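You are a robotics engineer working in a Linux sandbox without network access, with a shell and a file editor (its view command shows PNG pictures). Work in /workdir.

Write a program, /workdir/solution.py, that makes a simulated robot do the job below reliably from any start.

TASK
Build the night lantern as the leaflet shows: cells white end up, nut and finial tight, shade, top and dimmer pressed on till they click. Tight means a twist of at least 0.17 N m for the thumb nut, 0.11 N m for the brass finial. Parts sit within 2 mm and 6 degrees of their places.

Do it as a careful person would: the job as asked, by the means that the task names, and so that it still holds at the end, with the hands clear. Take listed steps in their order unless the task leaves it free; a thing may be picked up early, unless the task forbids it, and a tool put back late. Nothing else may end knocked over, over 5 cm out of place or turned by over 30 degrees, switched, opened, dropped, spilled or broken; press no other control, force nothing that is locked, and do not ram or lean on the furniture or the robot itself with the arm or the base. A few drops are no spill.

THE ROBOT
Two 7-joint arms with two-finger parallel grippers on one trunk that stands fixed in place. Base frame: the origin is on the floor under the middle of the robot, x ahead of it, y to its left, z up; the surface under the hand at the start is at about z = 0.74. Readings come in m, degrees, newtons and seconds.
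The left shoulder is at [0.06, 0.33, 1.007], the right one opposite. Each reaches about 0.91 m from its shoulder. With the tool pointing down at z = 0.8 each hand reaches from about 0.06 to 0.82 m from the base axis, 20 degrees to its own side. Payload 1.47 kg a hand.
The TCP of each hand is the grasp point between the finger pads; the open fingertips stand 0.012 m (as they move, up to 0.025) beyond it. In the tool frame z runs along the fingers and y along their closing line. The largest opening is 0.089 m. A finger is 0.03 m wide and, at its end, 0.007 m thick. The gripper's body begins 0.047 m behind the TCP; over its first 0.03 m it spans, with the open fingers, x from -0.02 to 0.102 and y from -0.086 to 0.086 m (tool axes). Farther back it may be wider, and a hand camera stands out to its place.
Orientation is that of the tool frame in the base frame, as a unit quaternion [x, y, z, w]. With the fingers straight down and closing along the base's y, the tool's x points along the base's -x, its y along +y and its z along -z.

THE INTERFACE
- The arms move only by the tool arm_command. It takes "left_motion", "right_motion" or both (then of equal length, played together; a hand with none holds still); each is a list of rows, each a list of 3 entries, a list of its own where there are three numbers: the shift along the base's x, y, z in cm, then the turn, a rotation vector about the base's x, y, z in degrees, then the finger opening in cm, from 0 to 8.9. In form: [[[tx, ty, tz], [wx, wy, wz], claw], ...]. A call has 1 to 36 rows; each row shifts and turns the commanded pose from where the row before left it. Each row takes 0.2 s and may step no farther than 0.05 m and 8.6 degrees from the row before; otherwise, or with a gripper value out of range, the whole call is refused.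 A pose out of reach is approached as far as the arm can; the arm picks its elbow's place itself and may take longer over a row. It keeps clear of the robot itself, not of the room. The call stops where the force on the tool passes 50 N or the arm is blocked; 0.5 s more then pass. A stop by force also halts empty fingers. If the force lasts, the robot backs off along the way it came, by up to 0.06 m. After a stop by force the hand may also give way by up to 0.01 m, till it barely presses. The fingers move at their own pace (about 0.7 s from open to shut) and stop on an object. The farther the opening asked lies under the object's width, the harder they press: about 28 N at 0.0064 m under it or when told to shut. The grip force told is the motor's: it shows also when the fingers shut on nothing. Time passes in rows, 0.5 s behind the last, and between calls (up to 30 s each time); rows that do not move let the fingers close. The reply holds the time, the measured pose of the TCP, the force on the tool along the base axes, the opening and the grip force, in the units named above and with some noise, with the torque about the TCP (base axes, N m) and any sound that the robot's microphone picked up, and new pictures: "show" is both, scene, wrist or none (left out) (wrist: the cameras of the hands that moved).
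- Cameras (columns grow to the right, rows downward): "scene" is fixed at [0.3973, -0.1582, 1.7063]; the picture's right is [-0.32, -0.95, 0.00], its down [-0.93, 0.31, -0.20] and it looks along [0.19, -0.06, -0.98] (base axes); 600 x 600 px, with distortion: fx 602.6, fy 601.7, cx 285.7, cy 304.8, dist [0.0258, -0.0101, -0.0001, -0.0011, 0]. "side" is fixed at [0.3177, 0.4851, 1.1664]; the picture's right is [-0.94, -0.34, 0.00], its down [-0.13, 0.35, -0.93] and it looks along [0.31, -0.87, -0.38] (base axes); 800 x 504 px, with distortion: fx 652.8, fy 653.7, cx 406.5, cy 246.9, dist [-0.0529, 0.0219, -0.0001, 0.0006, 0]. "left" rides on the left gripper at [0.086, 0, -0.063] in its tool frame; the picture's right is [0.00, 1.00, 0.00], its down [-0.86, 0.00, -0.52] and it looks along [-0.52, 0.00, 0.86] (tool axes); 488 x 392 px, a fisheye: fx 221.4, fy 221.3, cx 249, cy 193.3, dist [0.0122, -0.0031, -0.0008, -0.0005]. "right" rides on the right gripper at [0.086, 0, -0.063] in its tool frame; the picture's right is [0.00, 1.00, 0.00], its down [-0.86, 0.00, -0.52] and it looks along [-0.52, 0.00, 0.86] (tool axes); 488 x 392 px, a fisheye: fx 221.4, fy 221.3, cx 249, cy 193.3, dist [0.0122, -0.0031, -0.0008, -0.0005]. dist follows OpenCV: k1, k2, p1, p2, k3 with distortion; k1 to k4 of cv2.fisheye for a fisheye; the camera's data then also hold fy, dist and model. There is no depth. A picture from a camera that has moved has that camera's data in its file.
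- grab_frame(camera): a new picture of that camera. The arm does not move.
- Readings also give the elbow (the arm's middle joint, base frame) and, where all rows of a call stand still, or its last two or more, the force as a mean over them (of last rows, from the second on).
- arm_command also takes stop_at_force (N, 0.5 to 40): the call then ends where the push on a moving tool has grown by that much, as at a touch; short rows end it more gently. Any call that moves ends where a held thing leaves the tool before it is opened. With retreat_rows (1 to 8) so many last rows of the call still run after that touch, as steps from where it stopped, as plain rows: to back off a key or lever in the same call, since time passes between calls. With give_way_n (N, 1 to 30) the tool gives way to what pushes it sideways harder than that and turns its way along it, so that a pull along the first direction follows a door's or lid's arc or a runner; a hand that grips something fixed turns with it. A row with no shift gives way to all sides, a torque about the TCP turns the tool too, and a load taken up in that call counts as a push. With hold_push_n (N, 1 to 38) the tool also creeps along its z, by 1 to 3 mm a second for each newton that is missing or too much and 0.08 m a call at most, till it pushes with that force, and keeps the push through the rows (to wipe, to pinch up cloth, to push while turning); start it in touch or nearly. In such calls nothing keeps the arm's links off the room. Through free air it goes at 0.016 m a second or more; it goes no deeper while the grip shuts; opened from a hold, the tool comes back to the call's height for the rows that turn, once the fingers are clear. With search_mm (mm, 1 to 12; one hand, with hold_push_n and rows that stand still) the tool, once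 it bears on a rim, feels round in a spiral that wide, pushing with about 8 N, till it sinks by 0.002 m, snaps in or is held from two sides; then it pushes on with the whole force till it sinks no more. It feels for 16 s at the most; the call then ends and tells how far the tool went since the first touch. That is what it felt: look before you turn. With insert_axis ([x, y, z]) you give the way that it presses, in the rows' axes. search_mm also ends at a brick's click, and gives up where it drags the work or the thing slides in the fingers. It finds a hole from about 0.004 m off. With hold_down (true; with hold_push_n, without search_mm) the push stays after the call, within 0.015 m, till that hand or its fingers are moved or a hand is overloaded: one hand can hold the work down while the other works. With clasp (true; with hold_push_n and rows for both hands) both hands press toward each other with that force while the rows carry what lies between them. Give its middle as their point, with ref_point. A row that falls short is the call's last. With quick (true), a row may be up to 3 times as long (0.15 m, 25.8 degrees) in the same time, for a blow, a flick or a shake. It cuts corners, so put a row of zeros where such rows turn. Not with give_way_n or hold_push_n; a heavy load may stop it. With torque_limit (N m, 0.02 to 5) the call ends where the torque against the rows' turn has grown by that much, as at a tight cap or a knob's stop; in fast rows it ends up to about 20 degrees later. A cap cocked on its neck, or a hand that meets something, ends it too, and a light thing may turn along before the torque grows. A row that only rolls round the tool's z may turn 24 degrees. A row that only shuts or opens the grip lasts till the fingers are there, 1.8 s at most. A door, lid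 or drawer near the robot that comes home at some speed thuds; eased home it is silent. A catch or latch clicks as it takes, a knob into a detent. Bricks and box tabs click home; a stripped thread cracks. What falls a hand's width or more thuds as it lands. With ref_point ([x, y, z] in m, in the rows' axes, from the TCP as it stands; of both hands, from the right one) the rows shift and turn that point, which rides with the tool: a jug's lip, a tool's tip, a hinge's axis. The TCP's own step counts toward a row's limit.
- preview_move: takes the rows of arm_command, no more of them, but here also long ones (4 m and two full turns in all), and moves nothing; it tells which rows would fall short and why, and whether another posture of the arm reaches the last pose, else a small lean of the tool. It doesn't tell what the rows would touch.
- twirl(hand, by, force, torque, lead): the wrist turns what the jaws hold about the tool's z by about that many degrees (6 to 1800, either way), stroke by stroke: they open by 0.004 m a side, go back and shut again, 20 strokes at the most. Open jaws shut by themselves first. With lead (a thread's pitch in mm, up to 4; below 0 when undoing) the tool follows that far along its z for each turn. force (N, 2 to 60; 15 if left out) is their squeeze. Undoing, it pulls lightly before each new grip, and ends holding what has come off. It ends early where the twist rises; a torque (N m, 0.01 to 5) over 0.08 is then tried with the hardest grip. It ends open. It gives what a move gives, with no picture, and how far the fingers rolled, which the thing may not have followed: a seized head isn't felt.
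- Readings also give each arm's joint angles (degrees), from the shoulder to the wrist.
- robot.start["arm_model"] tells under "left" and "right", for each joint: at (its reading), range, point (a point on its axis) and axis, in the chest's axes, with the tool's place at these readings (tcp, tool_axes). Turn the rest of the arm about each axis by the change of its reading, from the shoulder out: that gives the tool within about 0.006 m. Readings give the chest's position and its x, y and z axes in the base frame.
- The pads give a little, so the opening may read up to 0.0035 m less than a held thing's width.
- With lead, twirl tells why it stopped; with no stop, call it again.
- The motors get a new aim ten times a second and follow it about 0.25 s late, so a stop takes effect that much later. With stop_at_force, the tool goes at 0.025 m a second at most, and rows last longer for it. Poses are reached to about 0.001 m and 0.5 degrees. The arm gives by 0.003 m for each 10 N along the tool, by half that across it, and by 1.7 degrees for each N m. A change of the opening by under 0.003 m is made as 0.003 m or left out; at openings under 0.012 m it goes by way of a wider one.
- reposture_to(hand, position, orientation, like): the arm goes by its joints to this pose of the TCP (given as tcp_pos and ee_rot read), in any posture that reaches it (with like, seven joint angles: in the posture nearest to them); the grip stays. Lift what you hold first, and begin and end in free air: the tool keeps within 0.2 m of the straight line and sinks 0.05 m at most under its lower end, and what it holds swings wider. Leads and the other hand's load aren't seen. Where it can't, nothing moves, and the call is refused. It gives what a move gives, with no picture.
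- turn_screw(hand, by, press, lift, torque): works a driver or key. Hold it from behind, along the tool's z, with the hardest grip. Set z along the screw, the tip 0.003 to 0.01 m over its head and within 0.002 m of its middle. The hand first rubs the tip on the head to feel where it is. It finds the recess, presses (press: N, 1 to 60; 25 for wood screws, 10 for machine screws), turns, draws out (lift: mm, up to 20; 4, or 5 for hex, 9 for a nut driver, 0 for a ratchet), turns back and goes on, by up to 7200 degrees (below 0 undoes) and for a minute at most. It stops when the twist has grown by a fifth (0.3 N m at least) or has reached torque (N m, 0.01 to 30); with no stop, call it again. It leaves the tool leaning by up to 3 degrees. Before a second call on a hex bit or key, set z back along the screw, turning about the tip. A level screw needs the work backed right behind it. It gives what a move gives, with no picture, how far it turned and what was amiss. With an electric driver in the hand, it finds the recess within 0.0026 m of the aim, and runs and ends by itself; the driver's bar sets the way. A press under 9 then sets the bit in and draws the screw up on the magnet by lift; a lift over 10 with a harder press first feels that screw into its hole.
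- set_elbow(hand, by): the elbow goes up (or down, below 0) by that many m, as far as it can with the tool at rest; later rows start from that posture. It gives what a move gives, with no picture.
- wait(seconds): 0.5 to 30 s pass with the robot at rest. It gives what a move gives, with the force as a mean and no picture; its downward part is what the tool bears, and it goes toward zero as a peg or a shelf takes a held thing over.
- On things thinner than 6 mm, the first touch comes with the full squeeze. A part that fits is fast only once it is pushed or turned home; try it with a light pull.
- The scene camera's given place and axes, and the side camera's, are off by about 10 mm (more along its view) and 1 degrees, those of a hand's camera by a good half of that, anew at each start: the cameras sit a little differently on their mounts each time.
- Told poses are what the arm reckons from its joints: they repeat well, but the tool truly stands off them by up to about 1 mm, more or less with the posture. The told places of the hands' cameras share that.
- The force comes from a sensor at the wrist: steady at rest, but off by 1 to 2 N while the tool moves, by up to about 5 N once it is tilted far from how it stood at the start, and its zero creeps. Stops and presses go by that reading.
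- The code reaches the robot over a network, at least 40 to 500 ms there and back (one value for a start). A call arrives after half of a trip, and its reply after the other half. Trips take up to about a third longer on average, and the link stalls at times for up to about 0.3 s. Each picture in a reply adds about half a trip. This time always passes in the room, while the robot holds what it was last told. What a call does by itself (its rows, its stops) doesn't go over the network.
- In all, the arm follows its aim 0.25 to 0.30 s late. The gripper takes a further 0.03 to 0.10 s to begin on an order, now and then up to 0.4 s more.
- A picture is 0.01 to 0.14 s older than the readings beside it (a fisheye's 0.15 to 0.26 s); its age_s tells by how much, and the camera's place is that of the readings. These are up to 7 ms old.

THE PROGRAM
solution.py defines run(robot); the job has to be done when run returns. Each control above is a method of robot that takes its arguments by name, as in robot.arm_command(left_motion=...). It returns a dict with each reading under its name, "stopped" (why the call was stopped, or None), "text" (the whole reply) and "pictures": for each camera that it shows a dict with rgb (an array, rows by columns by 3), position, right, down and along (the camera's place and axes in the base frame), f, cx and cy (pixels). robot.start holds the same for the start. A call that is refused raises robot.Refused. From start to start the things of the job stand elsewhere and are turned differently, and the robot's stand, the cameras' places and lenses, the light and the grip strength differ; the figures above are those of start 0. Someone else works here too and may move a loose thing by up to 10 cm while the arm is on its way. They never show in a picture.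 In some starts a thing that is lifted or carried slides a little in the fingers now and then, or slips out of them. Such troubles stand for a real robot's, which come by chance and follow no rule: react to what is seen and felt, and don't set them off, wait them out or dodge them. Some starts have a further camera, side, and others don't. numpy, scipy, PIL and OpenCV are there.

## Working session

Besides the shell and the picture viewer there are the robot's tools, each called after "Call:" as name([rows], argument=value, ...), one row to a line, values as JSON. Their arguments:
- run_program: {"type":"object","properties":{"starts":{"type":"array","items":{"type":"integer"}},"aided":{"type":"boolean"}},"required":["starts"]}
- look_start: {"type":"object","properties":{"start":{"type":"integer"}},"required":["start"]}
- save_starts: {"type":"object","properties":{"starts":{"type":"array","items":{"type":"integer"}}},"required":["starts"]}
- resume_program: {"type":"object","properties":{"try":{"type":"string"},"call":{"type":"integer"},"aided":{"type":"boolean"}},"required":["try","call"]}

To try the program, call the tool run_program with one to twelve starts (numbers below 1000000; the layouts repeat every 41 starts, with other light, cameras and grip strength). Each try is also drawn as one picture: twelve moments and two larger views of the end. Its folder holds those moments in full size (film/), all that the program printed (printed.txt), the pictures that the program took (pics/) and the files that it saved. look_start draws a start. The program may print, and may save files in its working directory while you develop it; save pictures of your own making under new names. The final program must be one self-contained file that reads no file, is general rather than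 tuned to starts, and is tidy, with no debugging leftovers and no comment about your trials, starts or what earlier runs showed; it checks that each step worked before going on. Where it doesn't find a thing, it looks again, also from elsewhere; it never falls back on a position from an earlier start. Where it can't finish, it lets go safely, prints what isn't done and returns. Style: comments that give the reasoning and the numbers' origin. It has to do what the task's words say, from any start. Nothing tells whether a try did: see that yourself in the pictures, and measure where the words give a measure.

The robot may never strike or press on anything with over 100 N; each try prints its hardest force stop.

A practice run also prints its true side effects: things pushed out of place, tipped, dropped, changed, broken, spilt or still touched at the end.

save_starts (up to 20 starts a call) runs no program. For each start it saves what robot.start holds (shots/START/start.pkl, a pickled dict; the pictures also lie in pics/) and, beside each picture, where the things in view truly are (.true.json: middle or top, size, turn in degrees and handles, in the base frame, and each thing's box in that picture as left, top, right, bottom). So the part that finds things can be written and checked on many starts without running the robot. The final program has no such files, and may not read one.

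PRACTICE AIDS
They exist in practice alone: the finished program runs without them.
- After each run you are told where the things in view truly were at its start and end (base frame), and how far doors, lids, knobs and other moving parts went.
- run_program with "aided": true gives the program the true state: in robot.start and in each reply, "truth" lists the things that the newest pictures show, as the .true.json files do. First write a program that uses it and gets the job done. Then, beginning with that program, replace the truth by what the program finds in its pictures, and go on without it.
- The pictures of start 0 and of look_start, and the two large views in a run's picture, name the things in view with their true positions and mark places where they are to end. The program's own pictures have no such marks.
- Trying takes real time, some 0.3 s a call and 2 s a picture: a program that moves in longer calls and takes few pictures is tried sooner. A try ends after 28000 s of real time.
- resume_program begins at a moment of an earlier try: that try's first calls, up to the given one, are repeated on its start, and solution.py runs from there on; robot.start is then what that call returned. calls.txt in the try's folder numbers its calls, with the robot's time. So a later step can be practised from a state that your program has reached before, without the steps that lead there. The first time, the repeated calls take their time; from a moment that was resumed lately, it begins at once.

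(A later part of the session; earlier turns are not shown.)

```bash
cd /workdir; cat src/d_view.py src/e_fit.py
```

```text
def tip_reach(opening):
    """How far the fingertips stand beyond the TCP.

    The fingers swing on links; a link of 55 mm gives the told 12 mm when open and 25 mm
    at the most."""
    return np.sqrt(0.055 ** 2 - (opening / 2 - 0.009) ** 2) - 0.030


def finger_boxes(opening):
    """The fingers as boxes (low corner, high corner) in the tool frame."""
    half, tip = opening / 2, tip_reach(opening)
    one_side = [((-0.015, half, tip - 0.045), (0.015, half + 0.007, tip)),  # pad
                ((-0.015, half, tip - 0.062), (0.015, half + 0.013, tip - 0.008)),  # its back
                ((-0.018, half, -0.075), (0.018, half + 0.030, tip - 0.045))]  # links
    boxes = np.array(one_side)
    mirrored = boxes * [1, -1, 1]
    mirrored[:, :, 1] = mirrored[:, ::-1, 1].copy()
    return np.concatenate([boxes, mirrored])


class View:
    """A picture with its camera.

    `mount` is the camera's error as shift and turn in its own axes. All views of one
    camera share the array, so that they follow when it is fitted anew. `hand` is the tool's
    (position, axes, opening) for a camera that rides on a gripper."""

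    def __init__(self, picture, mount, hand=None):
        self.picture, self.mount, self.hand = picture, mount, hand
        self.told_position = np.array(picture["position"], float)
        self.told_axes = np.array([picture["right"], picture["down"], picture["along"]], float).T
        self.fisheye = picture.get("model") == "fisheye"
        self.focal = np.array([picture["f"], picture.get("fy", picture["f"])])
        self.centre = np.array([picture["cx"], picture["cy"]])
        self.dist = np.array(picture.get("dist", np.zeros(5)), float)
        self.rgb = np.asarray(picture["rgb"], np.float32)
        # Edges are taken relative to the brightness round them, so that one in the hand's
        # shadow counts like one in the light; the offset keeps dark grain from counting.
        self.tone = cv2.GaussianBlur(self.rgb, (0, 0), 0.6) + 25

    @property
    def eye(self):
        return self.told_position + self.told_axes @ self.mount[:3]

    @property
    def axes(self):
        return self.told_axes @ turn(self.mount[3:])

    def pixels(self, points):
        c = (points - self.eye) @ self.axes
        k = self.dist
        if self.fisheye:
            r = np.hypot(c[..., 0], c[..., 1]) + 1e-12
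            t = np.arctan2(r, c[..., 2])
            bent = t * np.polyval([k[3], k[2], k[1], k[0], 1], t * t)
            flat = c[..., :2] * (bent / r)[..., None]
        else:
            x, y = (c[..., i] / np.maximum(c[..., 2], 1e-3) for i in (0, 1))
            r2 = np.minimum(x * x + y * y, 1.0)
            radial = np.polyval([k[4], k[1], k[0], 1], r2)
            flat = np.stack([x * radial + 2 * k[2] * x * y + k[3] * (r2 + 2 * x * x),
                             y * radial + k[2] * (r2 + 2 * y * y) + 2 * k[3] * x * y], -1)
        return flat * self.focal + self.centre

    def on_plane(self, pixels, z):
        """Where the rays through the pixels meet the level plane at height z."""
        pixels = np.asarray(pixels, float).reshape(-1, 1, 2)
        matrix = np.array([[self.focal[0], 0, self.centre[0]], [0, self.focal[1], self.centre[1]], [0, 0, 1]])
        undistort = cv2.fisheye.undistortPoints if self.fisheye else cv2.undistortPoints
        flat = undistort(pixels, matrix, self.dist).reshape(-1, 2)
        rays = np.c_[flat, np.ones(len(flat))] @ self.axes.T
        return self.eye + rays * ((z - self.eye[2]) / np.minimum(rays[:, 2], -1e-3))[:, None]

    def in_frame(self, pixels, margin=4):
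        rows, columns = self.rgb.shape[:2]
        inside = (pixels > margin).all(-1) & (pixels < [columns - 1 - margin, rows - 1 - margin]).all(-1)
        if self.fisheye:  # the image circle is as wide as the picture
            inside &= np.linalg.norm(pixels - self.centre, axis=-1) < columns / 2 - 8 - margin
        return inside

    def behind_hand(self, points, margin=1.0 * MM):
        """Which points the camera's own gripper hides."""
        if self.hand is None:
            return np.zeros(len(points), bool)
        position, axes, opening = self.hand
        boxes = np.concatenate([finger_boxes(opening), [((-0.04, -0.06, -0.2), (0.02, 0.06, -0.043))]])
        start = (self.eye - position) @ axes
        ray = ((points - self.eye) @ axes)[:, None] + 1e-12
        a, b = (boxes[:, 0] - margin - start) / ray, (boxes[:, 1] + margin - start) / ray
        enter, leave = np.minimum(a, b).max(-1), np.maximum(a, b).min(-1)
        return ((enter < leave) & (enter < 1) & (leave > 0)).any(1)

    def shows(self, points, things=()):
        """Which points are in the picture and hidden neither by the hand nor by the things."""
        seen = self.in_frame(self.pixels(points)) & ~self.behind_hand(points)
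        for thing in things:
            seen[seen] = ~thing.hides(points[seen], self.eye)
        return seen

    def scale_at(self, point):
        """Metres to a pixel."""
        return np.linalg.norm(point - self.eye) / self.focal[0]

    def sample(self, image, pixels, mode=cv2.INTER_LINEAR):
        grid = pixels.reshape(len(pixels), -1, 2).astype(np.float32)
        values = cv2.remap(image, grid, None, mode, borderMode=cv2.BORDER_REPLICATE)
        return values.reshape(pixels.shape[:-1] + image.shape[2:])


EDGE_HALF = 0.035  # slope of the tone, per pixel, at which an edge counts half


def saturate(slope):
    return slope / (slope + EDGE_HALF)


class Outline:
    """The edges of a thing that a view shows, with their normals in the picture."""

    def __init__(self, view, thing, others=(), spacing=2.5):
        self.view, self.thing = view, thing
        points, tangents = thing.shape.edges(thing.local(view.eye), spacing * view.scale_at(thing.middle))
        seen = view.shows(thing.placed(points), [thing, *others])
        self.local, tangents = points[seen], tangents[seen] @ thing.rotation.T
        self.count = len(self.local)
        self.pixels = view.pixels(self.points)
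        self.along = unit(view.pixels(self.points + tangents * 0.1 * MM) - self.pixels)
        self.normals = self.along[:, ::-1] * [1, -1]

    @property
    def points(self):
        return self.thing.placed(self.local)

    def contrast(self, shifts):
        """Mean edge strength across the outline, less that along it, for shifts in pixels."""
        view = self.view
        at = self.pixels[:, None] + shifts
        total = 0
        for sign, way in ((1, self.normals), (-1, self.along)):
            step = 0.8 * way[:, None]
            ahead, behind = view.sample(view.tone, at + step), view.sample(view.tone, at - step)
            slope = (ahead - behind) / (0.8 * (ahead + behind))
            total = total + sign * saturate(np.linalg.norm(slope, axis=-1))
        return total.mean(0)

    def best_shift(self, reach):
        """The shift of up to `reach` pixels that lays the outline best on the picture."""
        span = np.arange(-round(reach), round(reach) + 1.0)
        shifts = np.stack(np.meshgrid(span, span), -1).reshape(-1, 2)
        shifts = shifts[np.linalg.norm(shifts, axis=1) <= reach + 0.5]
        return shifts[np.argmax(self.contrast(shifts))]

    def measure(self, reach):
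        """Find the picture's edge next to each point, to a fraction of a pixel."""
        offsets = np.arange(-reach - 1, reach + 1.01, 0.5)
        line = self.pixels[:, None] + offsets[:, None] * self.normals[:, None]
        tone = sum(self.view.sample(self.view.tone, line + s * self.along[:, None], cv2.INTER_CUBIC)
                   for s in (-1.0, 0.0, 1.0)) / 3
        slope = np.linalg.norm((tone[:, 2:] - tone[:, :-2]) / tone.mean(1, keepdims=True), axis=-1)
        left, mid, right = slope[:, :-2], slope[:, 1:-1], slope[:, 2:]
        offsets = offsets[2:-2]
        merit = saturate(mid) * ((mid >= left) & (mid > right)) * np.exp(-0.5 * (offsets / reach) ** 2)
        rows, best = np.arange(self.count), merit.argmax(1)
        a, b, c = left[rows, best], mid[rows, best], right[rows, best]
        offset = offsets[best] + np.clip(0.25 * (a - c) / np.minimum(a - 2 * b + c, -1e-9), -0.25, 0.25)
        self.found = self.pixels + offset[:, None] * self.normals
        self.weights = saturate(b) ** 2 * (merit[rows, best] > 0)

    def residuals(self):
        return np.einsum("ij,ij->i", self.found - self.view.pixels(self.points), self.normals)

    def slopes(self):
        """Pixels across each edge for a metre that its point moves along x, y and z."""
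        moved = self.view.pixels(self.points[:, None] + np.eye(3) * 1e-5) - self.view.pixels(self.points)[:, None]
        return np.einsum("ikj,ij->ik", moved, self.normals) / 1e-5

    def robust_weights(self, residuals, scale):
        return self.weights / (1 + (residuals / scale) ** 2) ** 2


# What a fit may change: rows of (shift, turn) in the base frame.
ON_TABLE = np.eye(6)[[0, 1]]
ON_TABLE_TURNING = np.eye(6)[[0, 1, 5]]
IN_SPACE = np.eye(6)[[0, 1, 2]]


def snap(thing, view, reach, others=()):
    """Slide the thing on its level, by up to `reach` m, onto the edges in the view."""
    outline = Outline(view, thing, others, spacing=4.0)
    if outline.count < 8:
        return
    shift = outline.best_shift(max(2.0, reach / view.scale_at(thing.middle)))
    anchor = outline.points.mean(0)
    thing.position = thing.position + view.on_plane(view.pixels(anchor) + shift, anchor[2])[0] - anchor


def refine(thing, views, freedom=ON_TABLE, others=(), reaches=(2.5, 1.5, 1.5)):
    """Fit the thing's pose to the edges in the views; returns their mean contrast."""
    outlines = []
    for reach in reaches:
        outlines = [o for o in (Outline(v, thing, others) for v in views) if o.count >= 8]
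        if not outlines:
            return 0.0
        for outline in outlines:
            outline.measure(reach)
        slopes = np.vstack([o.slopes() for o in outlines])
        levers = np.vstack([o.points for o in outlines]) - thing.middle
        jacobian = np.c_[slopes, np.cross(levers, slopes)] @ freedom.T
        residuals = np.concatenate([o.residuals() for o in outlines])
        weights = np.concatenate([o.weights for o in outlines])
        # A weak pull toward the guess (5 mm, 0.1 rad) holds what the edges leave open.
        prior = np.diag(0.3 / (np.abs(freedom) @ ([5 * MM] * 3 + [0.1] * 3)) ** 2)
        step = np.zeros(len(freedom))
        for scale in reach * np.array([1.0, 0.7, 0.5, 0.5]):
            w = weights / (1 + ((residuals - jacobian @ step) / scale) ** 2) ** 2
            step = np.linalg.solve((jacobian.T * w) @ jacobian + prior, (jacobian.T * w) @ residuals)
        thing.move(step @ freedom)
    return float(np.average([o.contrast(np.zeros((1, 2)))[0] for o in outlines], weights=[o.count for o in outlines]))
```

```bash
cd /workdir; cat src/g_room.py src/h_arm.py src/i_motion.py
```

```text
class Room:
    """What the arms must keep clear of: the wall, and a height map of the table."""
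    CELL = 2 * MM
    X = np.arange(0.2, 1.1, CELL)  # covers what either hand can reach
    Y = np.arange(-0.75, 0.5, CELL)

    def __init__(self):
        self.wall = None  # y of the wall on the right
        self.clutter = np.zeros((len(self.X), len(self.Y)), np.float32)  # all that is no lantern part
        self.things = []
        self._cached = None, {}

    def grid(self, z=TABLE_Z):
        return np.stack(np.broadcast_arrays(self.X[:, None], self.Y, z), -1)

    def cells(self, points):
        return (np.clip(np.round((points[..., 0] - self.X[0]) / self.CELL), 0, len(self.X) - 1).astype(int),
                np.clip(np.round((points[..., 1] - self.Y[0]) / self.CELL), 0, len(self.Y) - 1).astype(int))

    def stamp(self, heights, thing):
        """Enter a thing in a height map, solid by solid."""
        for solid in (s for s in thing.shape.solids if not s.hollow):
            for (r0, z0), (r1, z1) in zip(solid.points, solid.points[1:]):
                for s in np.linspace(0, 1, 2 + int(abs(z1 - z0) / (4 * MM))):
                    r, middle = r0 + s * (r1 - r0), thing.placed(solid.at + UP * (z0 + s * (z1 - z0)))
                    tilt = np.radians(thing.tilt)
                    disc = np.zeros_like(heights, np.uint8)
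                    centre = (middle[1::-1] - [self.Y[0], self.X[0]]) / self.CELL * 16
                    size = np.array([max(r * abs(np.cos(tilt)), min(r, 3 * MM)), r]) / self.CELL * 16
                    cv2.ellipse(disc, tuple(centre.astype(int).tolist()), tuple(size.astype(int).tolist()),
                                90 - bearing(thing.axis), 0, 360, 1, -1, shift=4)
                    np.maximum(heights, disc * np.float32(middle[2] + r * np.sin(tilt) - TABLE_Z), out=heights)

    def heights(self, margin, without=()):
        """The height map with everything widened by the margin."""
        things = [t for t in self.things if t not in without]
        state = self.clutter.sum(), [(t.shape, *t.position, *t.axis) for t in things]
        if self._cached[0] != state:
            plain = self.clutter.copy()
            for thing in things:
                self.stamp(plain, thing)
            self._cached = state, {0: plain}
        maps, width = self._cached[1], int(round(margin / self.CELL))
        if width not in maps:
            maps[width] = cv2.dilate(maps[0], cv2.getStructuringElement(cv2.MORPH_ELLIPSE, (2 * width + 1,) * 2))
        return maps[width]

    def headroom(self, points, margin, without=()):
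        """How far the lowest of the points stays above what lies under it."""
        return float((points[:, 2] - TABLE_Z - self.heights(margin, without)[self.cells(points)]).min())


OPEN = 0.089
SHOULDER_X, SHOULDER_Y = 0.06, 0.33


def tool_axes(side, lean=0.0):
    """The tool pointing down with its camera at the bearing `side`; a lean raises the camera."""
    c, s = np.cos(np.radians(lean)), np.sin(np.radians(lean))
    x, z = heading(side) * c + UP * s, heading(side) * s - UP * c
    return np.c_[x, np.cross(z, x), z]


def box_skin(low, high, spacing):
    """Points on the faces of a box."""
    lines = [np.linspace(a, b, 2 + int((b - a) / spacing)) for a, b in zip(low, high)]
    points = np.stack(np.meshgrid(*lines), -1).reshape(-1, 3)
    return points[(np.isclose(points, low) | np.isclose(points, high)).any(1)]


_skins = {}


def hand_skin(opening):
    """Points all over the gripper, in the tool frame."""
    key = round(opening / MM)
    if key not in _skins:
        wide = max(0.055, opening / 2 + 0.042)  # the links: 86 mm as told when open
        body = [((-0.020, -wide, -0.085), (0.020, wide, -0.047)),
                ((-0.044, -0.052, -0.150), (0.040, 0.052, -0.085)),
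                ((0.066, -0.018, -0.082), (0.102, 0.018, -0.047)),  # camera
                ((0.020, -0.008, -0.120), (0.080, 0.008, -0.070))]  # its bracket
        _skins[key] = np.vstack([box_skin(*b, 5 * MM) for b in finger_boxes(opening)] + [box_skin(*b, 9 * MM) for b in body])
    return _skins[key]


class Kinematics:
    """An arm's joints, from the model that the robot tells."""

    def __init__(self, start, hand):
        model, chest = start["arm_model"][hand], np.array(start["chest position"])
        self.inward = 1 if hand == "right" else -1  # along y; the arms mirror each other
        self.at = np.array(model["at"])
        self.range = np.array(model["range"])
        self.points, self.axes = np.array(model["point"]) + chest, unit(np.array(model["axis"]))
        self.tcp, self.tool = np.array(model["tcp"]) + chest, np.array(model["tool_axes"]).T

    def forward(self, joints):
        """The joints' points and axes, and the tool's position and axes."""
        rotation, shift = np.eye(3), np.zeros(3)
        points, axes = np.empty((7, 3)), np.empty((7, 3))
        for i, change in enumerate(np.radians(joints - self.at)):
            points[i], axes[i] = rotation @ self.points[i] + shift, rotation @ self.axes[i]
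            step = turn(axes[i] * change)
            rotation, shift = step @ rotation, step @ (shift - points[i]) + points[i]
        return points, axes, rotation @ self.tcp + shift, rotation @ self.tool

    def swivel(self, points):
        """Degrees that the elbow leans inward, about the line from shoulder to wrist."""
        line, elbow = unit(points[4] - points[0]), points[3] - points[0]
        up = unit(UP - line * line[2])
        return self.inward * np.degrees(np.arctan2(elbow @ np.cross(up, line), elbow @ up))

    def step(self, joints, position, rotation):
        """Jacobian and pose error at these joints."""
        points, axes, tcp, tool = self.forward(joints)
        jacobian = np.vstack([np.cross(axes, tcp - points).T, axes.T])
        return jacobian, np.r_[position - tcp, cv2.Rodrigues(rotation @ tool.T)[0].ravel()], points, axes

    def solve(self, position, rotation, swivel, near):
        """Joints for a pose with the elbow at `swivel`, or None."""
        toward = self.inward * bearing(position - self.points[0])
        # A typical posture for a tool that points down, turned toward the place.
        joints = np.array([toward - 2.2 * swivel, -45, 2.2 * swivel, 90, swivel, 70, 0.0])
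        if abs(swivel) < 60:
            joints[[0, 2]] = toward - np.sign(swivel) * 110, np.sign(swivel) * 110
        _, axes, _, tool = self.forward(joints)
        joints[6] = np.degrees(np.arctan2(np.cross(tool[:, 0], rotation[:, 0]) @ axes[6], tool[:, 0] @ rotation[:, 0]))
        for _ in range(25):
            jacobian, error, points, axes = self.step(joints, position, rotation)
            now = self.swivel(points)
            error = np.r_[error, np.radians(swivel - now)]
            if np.abs(error).max() < 1e-4:
                break
            row = np.zeros(7)
            for i in range(4):  # only the first four joints move elbow and wrist
                moved = points.copy()
                moved[i + 1:] += np.cross(axes[i], points[i + 1:] - points[i]) * 1e-4
                row[i] = np.radians(self.swivel(moved) - now) / 1e-4
            jacobian = np.vstack([jacobian, row])
            change = np.linalg.solve(jacobian.T @ jacobian + 1e-5 * np.eye(7), jacobian.T @ error)
            joints = joints + np.degrees(change) * min(1, 0.5 / np.abs(change).max())
        else:
            return None
        # The shoulder gives the same elbow in two ways.
        both = [wrap(joints), wrap(joints * [1, -1, 1, 1, 1, 1, 1] + [180, 0, 180, 0, 0, 0, 0])]
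        both = [q for q in both if self.within(q)]
        return min(both, key=lambda q: np.abs(q - near)[:3].sum()) if both else None

    def within(self, joints, margin=10):
        # The elbow is straight at 21 degrees; nearer to that than 12 it hardly moves the hand.
        return bool((joints > self.range[:, 0] + margin).all() and (joints < self.range[:, 1] - margin).all()
                    and joints[3] > 33)

    def follow(self, joints, position, rotation, count=8):
        """The postures along a straight move: the arm takes the least turn of its joints."""
        _, _, start, tool = self.forward(joints)
        swing, path = rotvec_of(rotation @ tool.T), []
        for s in np.linspace(0, 1, count + 1)[1:]:
            for _ in range(3):
                jacobian, error, _, _ = self.step(joints, start + s * (position - start), turn(s * swing) @ tool)
                joints = joints + np.degrees(jacobian.T @ np.linalg.solve(jacobian @ jacobian.T + 1e-4 * np.eye(6), error))
            path.append(joints)
        return path

    def balls(self, joints):
        """Centres and radii of balls that cover the links, as pictures of the arm show them.

        The elbow's housing ends 0.135 m outward of its joint, the wrist's 0.125 m."""
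        points, axes, tcp, tool = self.forward(joints)
        shoulder, elbow, wrist = points[0], points[3], points[4]
        out4, out6 = -self.inward * axes[3], -self.inward * axes[5]
        along = axes[4] * np.sign(axes[4] @ (wrist - elbow))
        flange = tcp - tool[:, 2] * 0.17
        chains = [(0.060, [shoulder, points[2]]),
                  (0.050, [elbow - 0.04 * out4, elbow + 0.09 * out4, wrist - 0.22 * along, wrist - 0.15 * along]),
                  (0.036, [wrist - 0.15 * along, wrist - 0.08 * along + 0.085 * out6, wrist + 0.09 * out6]),
                  (0.046, [wrist + 0.075 * out6, wrist - 0.01 * out6, tcp - tool[:, 2] * 0.255, flange])]
        centres = [np.vstack([np.linspace(a, b, 4) for a, b in zip(c, c[1:])]) for _, c in chains]
        return np.vstack(centres), np.concatenate([np.full(len(c), r) for c, (r, _) in zip(centres, chains)])



class Trouble(Exception):
    """A step did not go as planned."""


SWIVELS = (50, 62, 38, 74, 26, 10)  # elbow leans to try: inward keeps it off the wall
CARRY_MARGIN = 0.018  # room kept all round on the way from place to place


class Arm:
    """One arm: its readings, its moves, and the check that they touch nothing."""

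    def __init__(self, robot, hand, room):
        self.robot, self.hand, self.room = robot, hand, room
        self.model = Kinematics(robot.start, hand)
        self.mount = np.zeros(6)
        self.other = None
        self.load = None  # what the fingers hold, as a thing in the tool frame
        self.asked = OPEN
        self.read(robot.start)
        # The arm follows its aim in steps of 1 mm and half a degree. Moves are reckoned from
        # the aim, not from the reading, or these errors would add up.
        self.aim, self.aim_axes = self.position, self.axes

    def read(self, reply):
        def value(name):
            return np.array(reply[f"{self.hand}_{name}"], float)
        self.position, self.axes = value("tcp_pos"), Rotation.from_quat(value("ee_rot")).as_matrix()
        self.joints, self.force = value("joint angles"), value("contact_force")
        self.opening = float(value("gripper_width"))

    def call(self, control, **arguments):
        reply = getattr(self.robot, control)(**arguments)
        self.read(reply)
        return reply

    @property
    def side(self):
        return bearing(self.axes[:, 0])

    def carried(self):
        """The load where it is in the room."""
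        return Thing(self.load.name, self.position + self.axes @ self.load.position, self.axes @ self.load.rotation, self.load.shape)

    def take_as_load(self, thing):
        self.load = Thing(thing.name, (thing.position - self.position) @ self.axes, self.axes.T @ thing.rotation, thing.shape)

    # Straight moves

    def rows(self, shift=np.zeros(3), swing=np.zeros(3), step=0.04, still=0, **options):
        """Shift (m) and turn (rad) in equal rows, then stand for `still` rows."""
        count = int(np.ceil(max(np.linalg.norm(shift) / step, np.linalg.norm(swing) / 0.14)))
        rows = [[(shift * 100 / count).tolist(), np.degrees(swing / count).tolist(), self.asked * 100] for _ in range(count)]
        rows += [[[0, 0, 0], [0, 0, 0], self.asked * 100]] * max(still, 0 if rows else 1)
        for first in range(0, len(rows), 36):
            reply = self.call("arm_command", **{f"{self.hand}_motion": rows[first:first + 36]}, **options)
            if reply["stopped"]:
                break
        if not reply["stopped"] and "hold_push_n" not in options:
            self.aim, self.aim_axes = self.aim + shift, turn(swing) @ self.aim_axes
        elif "stop_at_force" in options and not swing.any():  # the aim stays on the line
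            self.aim = self.aim + unit(shift) * (unit(shift) @ (self.position - self.aim))
        else:
            self.aim, self.aim_axes = self.position, self.axes
        return reply

    def move(self, position, axes=None, **options):
        swing = np.zeros(3) if axes is None else rotvec_of(axes @ self.aim_axes.T)
        return self.rows(position - self.aim, swing * (np.linalg.norm(swing) > 1e-6), **options)

    def go(self, position, axes=None, **options):
        """A straight move through free air."""
        stopped = self.move(position, axes, **options)["stopped"]
        if stopped:
            raise Trouble(f"the {self.hand} arm was stopped: {stopped}")

    def grip(self, opening):
        self.asked = float(np.clip(opening, 0, OPEN))
        return self.rows()

    def look(self):
        """A picture from the hand at rest; the still row outlasts the camera's delay."""
        reply = self.rows(show="wrist")
        return View(reply["pictures"][self.hand], self.mount, (self.position, self.axes, self.opening))

    # Room to move

    def skin(self, opening):
        points = hand_skin(opening)
        return points if self.load is None else np.vstack([points, self.load.placed(self.load.shape.skin)])

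    def spare(self, joints, opening, margin, without=()):
        """How much more than the margin the arm at these joints has to spare (m)."""
        _, _, position, axes = self.model.forward(joints)
        skin = self.skin(opening) @ axes.T + position
        centres, radii = self.model.balls(joints)
        links = max(margin, 0.02)  # the links' forms are known less well than the hand's
        gaps = [self.room.headroom(skin, margin, without) - (margin if margin >= CARRY_MARGIN else 0),
                self.room.headroom(centres - UP * radii[:, None], 0.05, without) - links,
                skin[:, 1].min() - self.room.wall - margin,
                (centres[:, 1] - radii).min() - self.room.wall - links]
        others, sizes = self.other.model.balls(self.other.joints)
        others, sizes = np.vstack([others, self.other.position - self.other.axes[:, 2] * 0.06]), np.r_[sizes, 0.11]
        mine, radii = np.vstack([centres, position - axes[:, 2] * 0.06]), np.r_[radii, 0.11]
        gaps.append((np.linalg.norm(mine[:, None] - others, axis=-1) - sizes - radii[:, None]).min() - links)
        return min(gaps)

    def postures(self, position, axes, swivels=SWIVELS):
        for swivel in swivels:
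            joints = self.model.solve(position, axes, swivel, self.joints)
            if joints is not None:
                yield joints

    def posture(self, position, axes, margin=CARRY_MARGIN):
        """Joints for a pose with room to spare, or None."""
        return next((q for q in self.postures(position, axes) if self.spare(q, self.asked, margin) >= 0), None)

    def route(self, goal):
        """Postures through which the arm gets to the goal by turning its joints evenly."""
        def spare(joints):
            return self.spare(joints, max(self.asked, self.opening), CARRY_MARGIN)

        def free(a, b):
            count = 2 + int(np.abs(b - a).max() / 3)
            least = min(0, spare(a), spare(b)) - 1 * MM  # a tight end may be left the way it lies
            return all(spare(q) >= least for q in np.linspace(a, b, count + 1)[1:-1])

        if free(self.joints, goal):
            return [goal]
        ends = [self.model.forward(q)[2:] for q in (self.joints, goal)]
        random = np.random.default_rng(0)
        from_here, to_goal = [], []
        for attempt in range(150):
            # Ways by one or two places in between, at first close to the direct one.
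            position, axes = ends[attempt % 2]
            spread = min(0.2, 0.03 + 0.003 * attempt)
            position = position + random.uniform(0, 0.6) * (ends[1 - attempt % 2][0] - position)
            position = position + random.uniform([-1, -0.4 * self.model.inward, 0], [0.4, self.model.inward, 1]) * spread
            via = self.posture(position, tool_axes(bearing(axes[:, 0]) + random.uniform(-600, 600) * spread))
            if via is None:
                continue
            first, last = free(self.joints, via), free(via, goal)
            if first and last:
                return [via, goal]
            for a, b in [(via, q) for q in to_goal[-4:] if first] + [(q, via) for q in from_here[-4:] if last]:
                if free(a, b):
                    return [a, b, goal]
            from_here += [via] * first
            to_goal += [via] * last
        raise Trouble(f"no free way for the {self.hand} arm")

    def travel(self, position, axes, joints=None):
        """Go to a pose by the joints: rows would let the elbow drift toward the wall."""
        joints = self.posture(position, axes) if joints is None else joints
        if joints is None:
            raise Trouble(f"the {self.hand} hand has no room at {position.round(3)}")
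        route = self.route(joints)
        poses = [self.model.forward(q)[2:] for q in route[:-1]] + [(position, axes)]
        for q, (place, tool) in zip(route, poses):
            try:
                reply = self.call("reposture_to", hand=self.hand, position=place.tolist(),
                                  orientation=Rotation.from_matrix(tool).as_quat().tolist(), like=q.tolist())
            except self.robot.Refused as refusal:
                raise Trouble(f"the {self.hand} arm refused a move: {refusal}")
            self.aim, self.aim_axes = (self.position, self.axes) if reply["stopped"] else (place, tool)
            if reply["stopped"]:
                raise Trouble(f"the {self.hand} arm was stopped: {reply['stopped']}")
```

```bash
cd /workdir; cat dev/xhead.py dev/x4.py dev/logger.py dev/common.py dev/build.py dev/tagsheet.py dev/showlog.py dev/short.sh dev/sheet.py
```

```text
np.set_printoptions(precision=2,suppress=True,linewidth=200)
NAME={'lantern foot':'foot','green cell':'cell','battery barrel':'barrel','brass collar':'collar','light plate':'plate','amber filter':'filter','thumb nut':'nut','lantern shade':'shade','lantern top':'top','brass finial':'finial','dimmer cap':'dimmer'}
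def things_of(T): return [Thing(NAME[t['name']],[*t['centre'][:2],0.74],about_z(t['yaw'])) for t in T if t['name'] in NAME]
def bundle(views,things,mount,reaches=(3,2,1.5,1.5),view_sd=0.3e-3):
    for reach in reaches:
        n=6+3*len(things)+3*len(views); rows=[]
        for j,v in enumerate(views):
            for i,t in enumerate(things):
                if np.linalg.norm(t.middle-v.eye)>0.4: continue
                o=Outline(v,t,[u for u in things if u is not t])
                if o.count<8: continue
                o.measure(reach); s=o.slopes(); J=np.zeros((o.count,n))
                J[:,:3]=-s@v.told_axes; J[:,3:6]=-np.cross(o.points-v.eye,s)@v.axes
                J[:,6+3*i:8+3*i]=s[:,:2]
                if t.name=='foot': J[:,8+3*i]=np.cross(o.points-t.middle,s)[:,2]
                k=6+3*len(things)+3*j; J[:,k:k+3]=-s
                rows.append((J,o.residuals(),o.weights))
        J,r,w0=(np.concatenate(x) for x in zip(*rows))
        sd=np.r_[[.01]*3,[.02]*3,np.tile([.01,.01,.1],len(things)),[view_sd]*(3*len(views))]
        off=np.zeros(n); off[6+3*len(things):]=np.concatenate([getattr(v,'off',np.zeros(3)) for v in views])
        x=np.zeros(n);Pm=1/sd**2
        for sc in reach*np.array([1,.7,.5,.5]):
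            w=w0/(1+((r-J@x)/sc)**2)**2
            x=np.linalg.solve((J.T*w)@J+np.diag(Pm),(J.T*w)@r-Pm*off)
        mount+=x[:6]
        for i,t in enumerate(things): t.move(np.r_[x[6+3*i:8+3*i],0,0,0,x[8+3*i]])
        for j,v in enumerate(views):
            d=x[6+3*len(things)+3*j:][:3]; v.off=getattr(v,'off',np.zeros(3))+d; v.told_position=v.told_position+d
    return np.sqrt(np.average((r-J@x)**2,weights=w))
def coarse(views,things,mount):
    for it in range(2):
        A=[];b=[]
        for v in views:
            for t in things:
                if t.name not in('foot','barrel','shade','filter','collar','plate','top') or np.linalg.norm(t.middle-v.eye)>0.35: continue
                o=Outline(v,t,spacing=5)
                if o.count<30: continue
                sh=o.best_shift(0.014/v.scale_at(t.middle)); c=o.points.mean(0); u0=v.pixels(c); Jm=[]
                for k in range(6):
                    mount[k]+=1e-5; Jm.append((v.pixels(c)-u0)/1e-5); mount[k]-=1e-5
                A.append(np.array(Jm).T); b.append(sh)
        A=np.vstack(A);b=np.concatenate(b);x=np.zeros(6)
        for sc in (20,10,5,3,2,2):
            w=1/(1+((b-A@x)/sc)**2); x=np.linalg.solve((A.T*w)@A+np.diag(1/np.array([.01]*3+[.02]*3)**2),(A.T*w)@b)
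        mount+=x

def extra(r):
    return [l[:150] for l in r['text'].splitlines() if not l.startswith(('left_','right_','chest','time_s','right joints','left joints','stopped in'))]
def run(robot):
    robot=Logged(robot)
    try: job(robot)
    except Exception: traceback.print_exc()
    robot.save()

SPEC=dict(foot=(45.6,21,0,0),barrel=(53.6,32,16,35),collar=(60,2,16,68),plate=(54,2,68,87),nut=(24.6,8,77,87))
def job(robot):
    room=Room(); arm=Arm(robot,'right',room); left=Arm(robot,'left',room); arm.other,left.other=left,arm
    T=robot.start['truth']; room.wall=-0.5
    room.things=things=things_of(T); foot=things[0]
    tags=[]
    def look(tag):
        v=arm.look(); tags.append((tag,len(robot.log))); pickle.dump(tags,open('tags.pkl','wb')); return v
    def tell(tag,r,base=None):
        z=(arm.carried().position-foot.position)*1e3 if arm.load else None
        print('   ',tag,len(robot.log),'t',r['time_s'],'part',z,'F',arm.force,'M',r['right_moment'],'w',round(arm.opening*1e3,1),r['right_grasp_force'],(r['stopped'] or '')[:90].replace('the force on the tool changed by as much as was asked; the c','TOUCH'),extra(r))
    def truth(n): print('   truth',[(x['centre'],x['foot_top_z'],x['tilt'],x['yaw']) for x in robot.truth if NAME.get(x['name']) in(n,'foot')])
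    left.travel(np.array([0.33,0.42,1.08]),tool_axes(270))
    views=[]
    for x,y,z,side,lean in [(.42,-.33,1.0,180,0),(.62,-.1,0.98,230,15),(.45,-.05,0.92,280,-10),(.42,-.25,0.9,340,10),(.55,-.3,0.92,30,0),(.45,-.15,0.92,110,0)]:
        arm.travel(np.array([x,y,z]),tool_axes(side,lean)); views.append(look('survey'))
    coarse(views,things,arm.mount); print('rms',bundle(views,things,arm.mount),arm.mount*1e3)
    def over(t,ax):
        hover=t.position+UP*(t.shape.height+0.05+(0.03 if arm.load else 0))-ax[:,0]*0.086
        while arm.posture(hover,ax) is None and hover[2]<1: hover[2]+=0.01; hover+=ax[:,0]*0.005
        arm.travel(hover,ax); v=look(t.name+' over')
        others=[u for u in things if u is not t]; p0=t.position.copy()
        snap(t,v,0.003,others); c=refine(t,[v],ON_TABLE_TURNING if t is foot else ON_TABLE,others); print('   look',t.name,(t.position-p0)*1e3,c)
    def pick(t):
        w,tips,seat,entry=np.array(SPEC[t.name])*MM; opening=w+0.012; arm.grip(opening); ax=tool_axes(20)
        over(t,ax); p=t.position+UP*(tips+tip_reach(w))
        arm.travel(p+UP*(t.shape.height-tips+0.025),ax); arm.go(p); r=arm.grip(0)
        t.position=t.position-arm.axes[:,1]*((t.position-arm.position)@arm.axes[:,1]); t.position[2]=0.74
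        arm.take_as_load(t); things.remove(t); tell('grip',r); arm.go(arm.aim+UP*0.08); look(t.name+' held'); tell('held',robot.last)
    def put(p):
        arm.travel(p+UP*0.08-ax@arm.load.position,ax); arm.go(arm.aim-UP*0.074); r=arm.rows(-UP*0.01,step=0.0015,stop_at_force=4); tell('put',r)
        t=arm.carried(); t.position[2]=0.74; t.rotation=about_z(bearing(t.rotation[:,0])); things.append(t); arm.grip(arm.opening+0.012); arm.load=None; arm.go(arm.aim+UP*0.1); return t
    ax=tool_axes(20)
    pick(foot); foot=put(np.array([0.565,-0.08,0.74])); over(foot,ax); truth('foot')
    def tcp(z,off=(0,0)): return foot.position+UP*z-ax@arm.load.position+ax@np.r_[off,0]*MM
    def tilt():
        v=look('tilt'); h=arm.carried(); h0=h.copy(); F=np.vstack([np.c_[arm.axes.T[[0,2]],np.zeros((2,3))],np.r_[0,0,0,arm.axes[:,1]]])
        c=refine(h,[v],F,[],(4,3,2,1.5,1.5)); print('   in hand',(h.middle-h0.middle)@arm.axes*1e3,'tilt',np.degrees(rotvec_of(h.rotation@h0.rotation.T))@arm.axes,c)
    def zz(): return (arm.carried().position-foot.position)[2]
    for n,offs in (('barrel',[(1.5,0)]),('collar',[(1.3,0),(-1.3,0.5),(0.3,1.3)]),('plate',[(-1.8,0)]),('nut',[(1.5,1)])):
        w,tips,seat,entry=np.array(SPEC[n])*MM; t=next(t for t in things if t.name==n); print(n); pick(t); over(foot,ax)
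        arm.travel(tcp(0.115),ax)
        for k,off in enumerate(offs):
            print('  offset',off)
            arm.go(tcp(entry+0.003,off),ax,step=0.02); tilt()
            r=arm.move(tcp(entry-0.004,off),step=0.001,stop_at_force=2.5); tell('enter',r); tilt()
            r=arm.rows(still=3,hold_push_n=3); tell('push',r); tilt()
            if zz()>entry-0.003 or n=='collar' and zz()>entry-0.012:
                r=arm.rows(still=10,hold_push_n=3,search_mm=3); tell('search',r); tilt()
            if k<len(offs)-1:
                if zz()>0.045: r=arm.rows(UP*(0.045-zz()),step=0.002,stop_at_force=5); tell('down',r); tilt()
                arm.go(arm.aim+UP*(entry+0.008-zz()),step=0.01)
        truth(n)
        if n!='nut':
            end=0.021 if n=='collar' else seat-0.003
            if zz()>end+0.004: r=arm.rows(UP*(end-zz()),step=0.003,stop_at_force=5); tell('down',r)
            arm.grip(w+0.008); arm.load=None; foot.shape=foot.shape.joined(SHAPES[n],UP*seat); arm.go(np.r_[arm.position[:2],0.88])
    def roll(deg,step=23,**kw):
        n=int(np.ceil(abs(deg)/step)); z=arm.axes[:,2]
        r=arm.call('arm_command',right_motion=[[[0,0,0],(z*deg/n).tolist(),arm.asked*100]]*n,**kw); arm.aim,arm.aim_axes=arm.position,arm.axes
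        print('      q',arm.joints,'swivel',round(arm.model.swivel(arm.model.forward(arm.joints)[0])),'tilt',round(angle_between(arm.axes[:,2],-UP),1)); return r
    print(arm.joints)
    tell('roll',roll(165-arm.joints[6],hold_push_n=3,torque_limit=0.12))
    tell('pull',arm.rows(UP*0.004,step=0.0007,stop_at_force=3))
    for k in range(9):
        tell('open',arm.grip(w+0.008))
        tell('back',roll(-160-arm.joints[6]))
        tell('shut',arm.grip(0))
        r=roll(320,torque_limit=0.12,**({'hold_push_n':3} if k%2==0 else {})); tell('roll',r)
        if r['stopped']: break
    look('stop'); truth('nut')
    arm.grip(w+0.008); roll(-100-arm.joints[6]); tell('zero',arm.rows(still=4)); arm.grip(0)
    for k in range(14):
        roll(5); r=arm.rows(still=3); tell('step',r); 
        if k%3==2: look('step'); truth('nut')
        if abs(r['right_moment'][2])>0.3: break
    for k in range(8):
        r=roll(5,step=1,hold_push_n=12); tell('pstep',r); r=arm.rows(still=3); tell('rest',r)
        if k%2: look('step'); truth('nut')
        if abs(r['right_moment'][2])>0.33: break
    arm.grip(w+0.008); arm.go(arm.aim+UP*0.05)


import pickle, traceback, time as _time
class Logged:
    """dev only: records calls and replies"""
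    def __init__(self, robot):
        self._robot, self.start, self.Refused, self.log = robot, robot.start, robot.Refused, []
        self.truth = robot.start.get('truth'); self.last = robot.start
    def __getattr__(self, name):
        def call(**kw):
            try: r = getattr(self._robot, name)(**kw)
            except self.Refused as e:
                self.log.append((name, kw, str(e))); raise
            self.log.append((name, kw, r))
            if r.get('truth'): self.truth = r['truth']
            if 'time_s' in r: self.last = r
            return r
        return call
    def save(self):
        pickle.dump((self.start, self.log), open('log.pkl', 'wb'))
import numpy as np, cv2, pickle, json, glob, sys
sys.path.insert(0,'/workdir/dev')
from sheet import sheet
from scipy.spatial.transform import Rotation as Rot
def truth(s):
    T={}
    for f in glob.glob(f'/workdir/shots/{s}/pics/*.true.json'):
        for t in json.load(open(f))['things']: T[(t['name'],tuple(t['centre']))]=t
    return list(T.values())
def start(s): return pickle.load(open(f'/workdir/shots/{s}/start.pkl','rb'))
def project(p,X,pos=None,R=None):
    R=np.array([p['right'],p['down'],p['along']]).T if R is None else R
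    pos=p['position'] if pos is None else pos
    c=(np.asarray(X)-pos)@R; d=p['dist']
    if p['model']=='fisheye':
        r=np.hypot(c[...,0],c[...,1])+1e-12; t=np.arctan2(r,c[...,2]); t2=t*t
        s=t*(1+t2*(d[0]+t2*(d[1]+t2*(d[2]+t2*d[3]))))/r
        x,y=c[...,0]*s,c[...,1]*s
    else:
        a,b=c[...,0]/c[...,2],c[...,1]/c[...,2]; r2=a*a+b*b; k=1+r2*(d[0]+r2*(d[1]+r2*d[4]))
        x=a*k+2*d[2]*a*b+d[3]*(r2+2*a*a); y=b*k+d[2]*(r2+2*b*b)+2*d[3]*a*b
    return np.stack([p['f']*x+p['cx'],p['fy']*y+p['cy']],-1)
def ortho(p,z=0.74,x0=0.2,x1=1.1,y0=-0.7,y1=0.35,res=0.002):
    xs=np.arange(x1,x0,-res); ys=np.arange(y1,y0,-res)
    X=np.stack(np.broadcast_arrays(xs[:,None],ys[None,:],z),-1)
    uv=project(p,X).astype(np.float32)
    return cv2.remap(p['rgb'],uv[...,0],uv[...,1],cv2.INTER_LINEAR),xs,ys
import sys,glob
files=sorted(glob.glob('/workdir/src/*.py'),key=lambda f:f.split('/')[-1].replace('c2','cz'))
upto=sys.argv[1]
files=[f for f in files if f.split('/')[-1][0]<=upto]
s=''.join(open(f).read() for f in files+sys.argv[2:])
open('/workdir/solution.py','w').write(s)
compile(s,'solution.py','exec'); print(len(s.splitlines()),'lines')
import sys; sys.path.insert(0,'/workdir/dev')
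from common import *
run=sys.argv[1]; pats=sys.argv[2].split(',')
st,log=pickle.load(open(f'/workdir/runs/{run}/log.pkl','rb')); tags=pickle.load(open(f'/workdir/runs/{run}/tags.pkl','rb'))
ims=[];lab=[]
for t,i in tags:
    if any(t.startswith(p) for p in pats):
        im=log[i-1][2]['pictures']['right']['rgb'][90:370,110:390,::-1]
        ims.append(((im/255.)**0.6*255).astype(np.uint8)); lab.append(f'{i} {t}')
sheet(ims,'/workdir/view/a.png',int(sys.argv[3]) if len(sys.argv)>3 else 6,1.1,labels=lab)
import pickle,sys,numpy as np
from scipy.spatial.transform import Rotation as Rot
np.set_printoptions(precision=2,suppress=True,linewidth=220,sign=' ')
st,log=pickle.load(open(f'/workdir/runs/{sys.argv[1]}/log.pkl','rb'))
a,b=int(sys.argv[2]),int(sys.argv[3]); h=sys.argv[4] if len(sys.argv)>4 else 'right'
prev=st
for i,(n,kw,r) in enumerate(log,1):
    if isinstance(r,str) or 'time_s' not in r:
        if a<=i<=b: print(i,n,r if isinstance(r,str) else '')
        continue
    if a<=i<=b:
        p=np.array(r[h+'_tcp_pos'])*1e3; d=p-np.array(prev[h+'_tcp_pos'])*1e3
        dr=(Rot.from_quat(r[h+'_ee_rot'])*Rot.from_quat(prev[h+'_ee_rot']).inv()).as_rotvec(degrees=True)
        if n=='arm_command' and h+'_motion' in kw:
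            m=kw[h+'_motion']; s=np.sum([x[0] for x in m],0)*10.; w=np.sum([x[1] for x in m],0)*1.
            print(i,'rows',len(m),'ask',s,w,'got',d,dr,'at',p,np.array(r[h+'_contact_force']),{k:v for k,v in kw.items() if 'motion' not in k} or '',(r['stopped'] or '')[:20])
        elif n=='reposture_to': print(i,n,'err',p-np.array(kw['position'])*1e3,'at',p,r[h+'_joint angles'])
        else: print(i,n,kw,'got',d,dr,'at',p)
    prev=r
sed -e 's/stopped in row \([0-9]*\) (right hand): the force on the tool changed by as much as was asked; the /TOUCH/; s/stopped in row [0-9]* (right hand): it sank and bears again, or is held from two sides; the co/SANK/; s/the right tool went since the first touch://; s/  */ /g; s/lantern //g' $1
import sys,cv2,numpy as np
def sheet(files,out,cols,scale=1.0,crop=None,labels=None):
    ims=[]
    for i,f in enumerate(files):
        im=cv2.imread(f) if isinstance(f,str) else f
        if crop: im=im[crop[1]:crop[3],crop[0]:crop[2]]
        im=cv2.resize(im,None,fx=scale,fy=scale,interpolation=cv2.INTER_AREA if scale<1 else cv2.INTER_CUBIC)
        if labels: cv2.putText(im,str(labels[i]),(3,14),cv2.FONT_HERSHEY_SIMPLEX,0.5,(0,255,255),1)
        ims.append(im)
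    h=max(i.shape[0] for i in ims);w=max(i.shape[1] for i in ims)
    rows=(len(ims)+cols-1)//cols
    S=np.zeros((rows*h,cols*w,3),np.uint8)
    for k,im in enumerate(ims):
        S[k//cols*h:k//cols*h+im.shape[0],k%cols*w:k%cols*w+im.shape[1]]=im
    cv2.imwrite(out,S)
```

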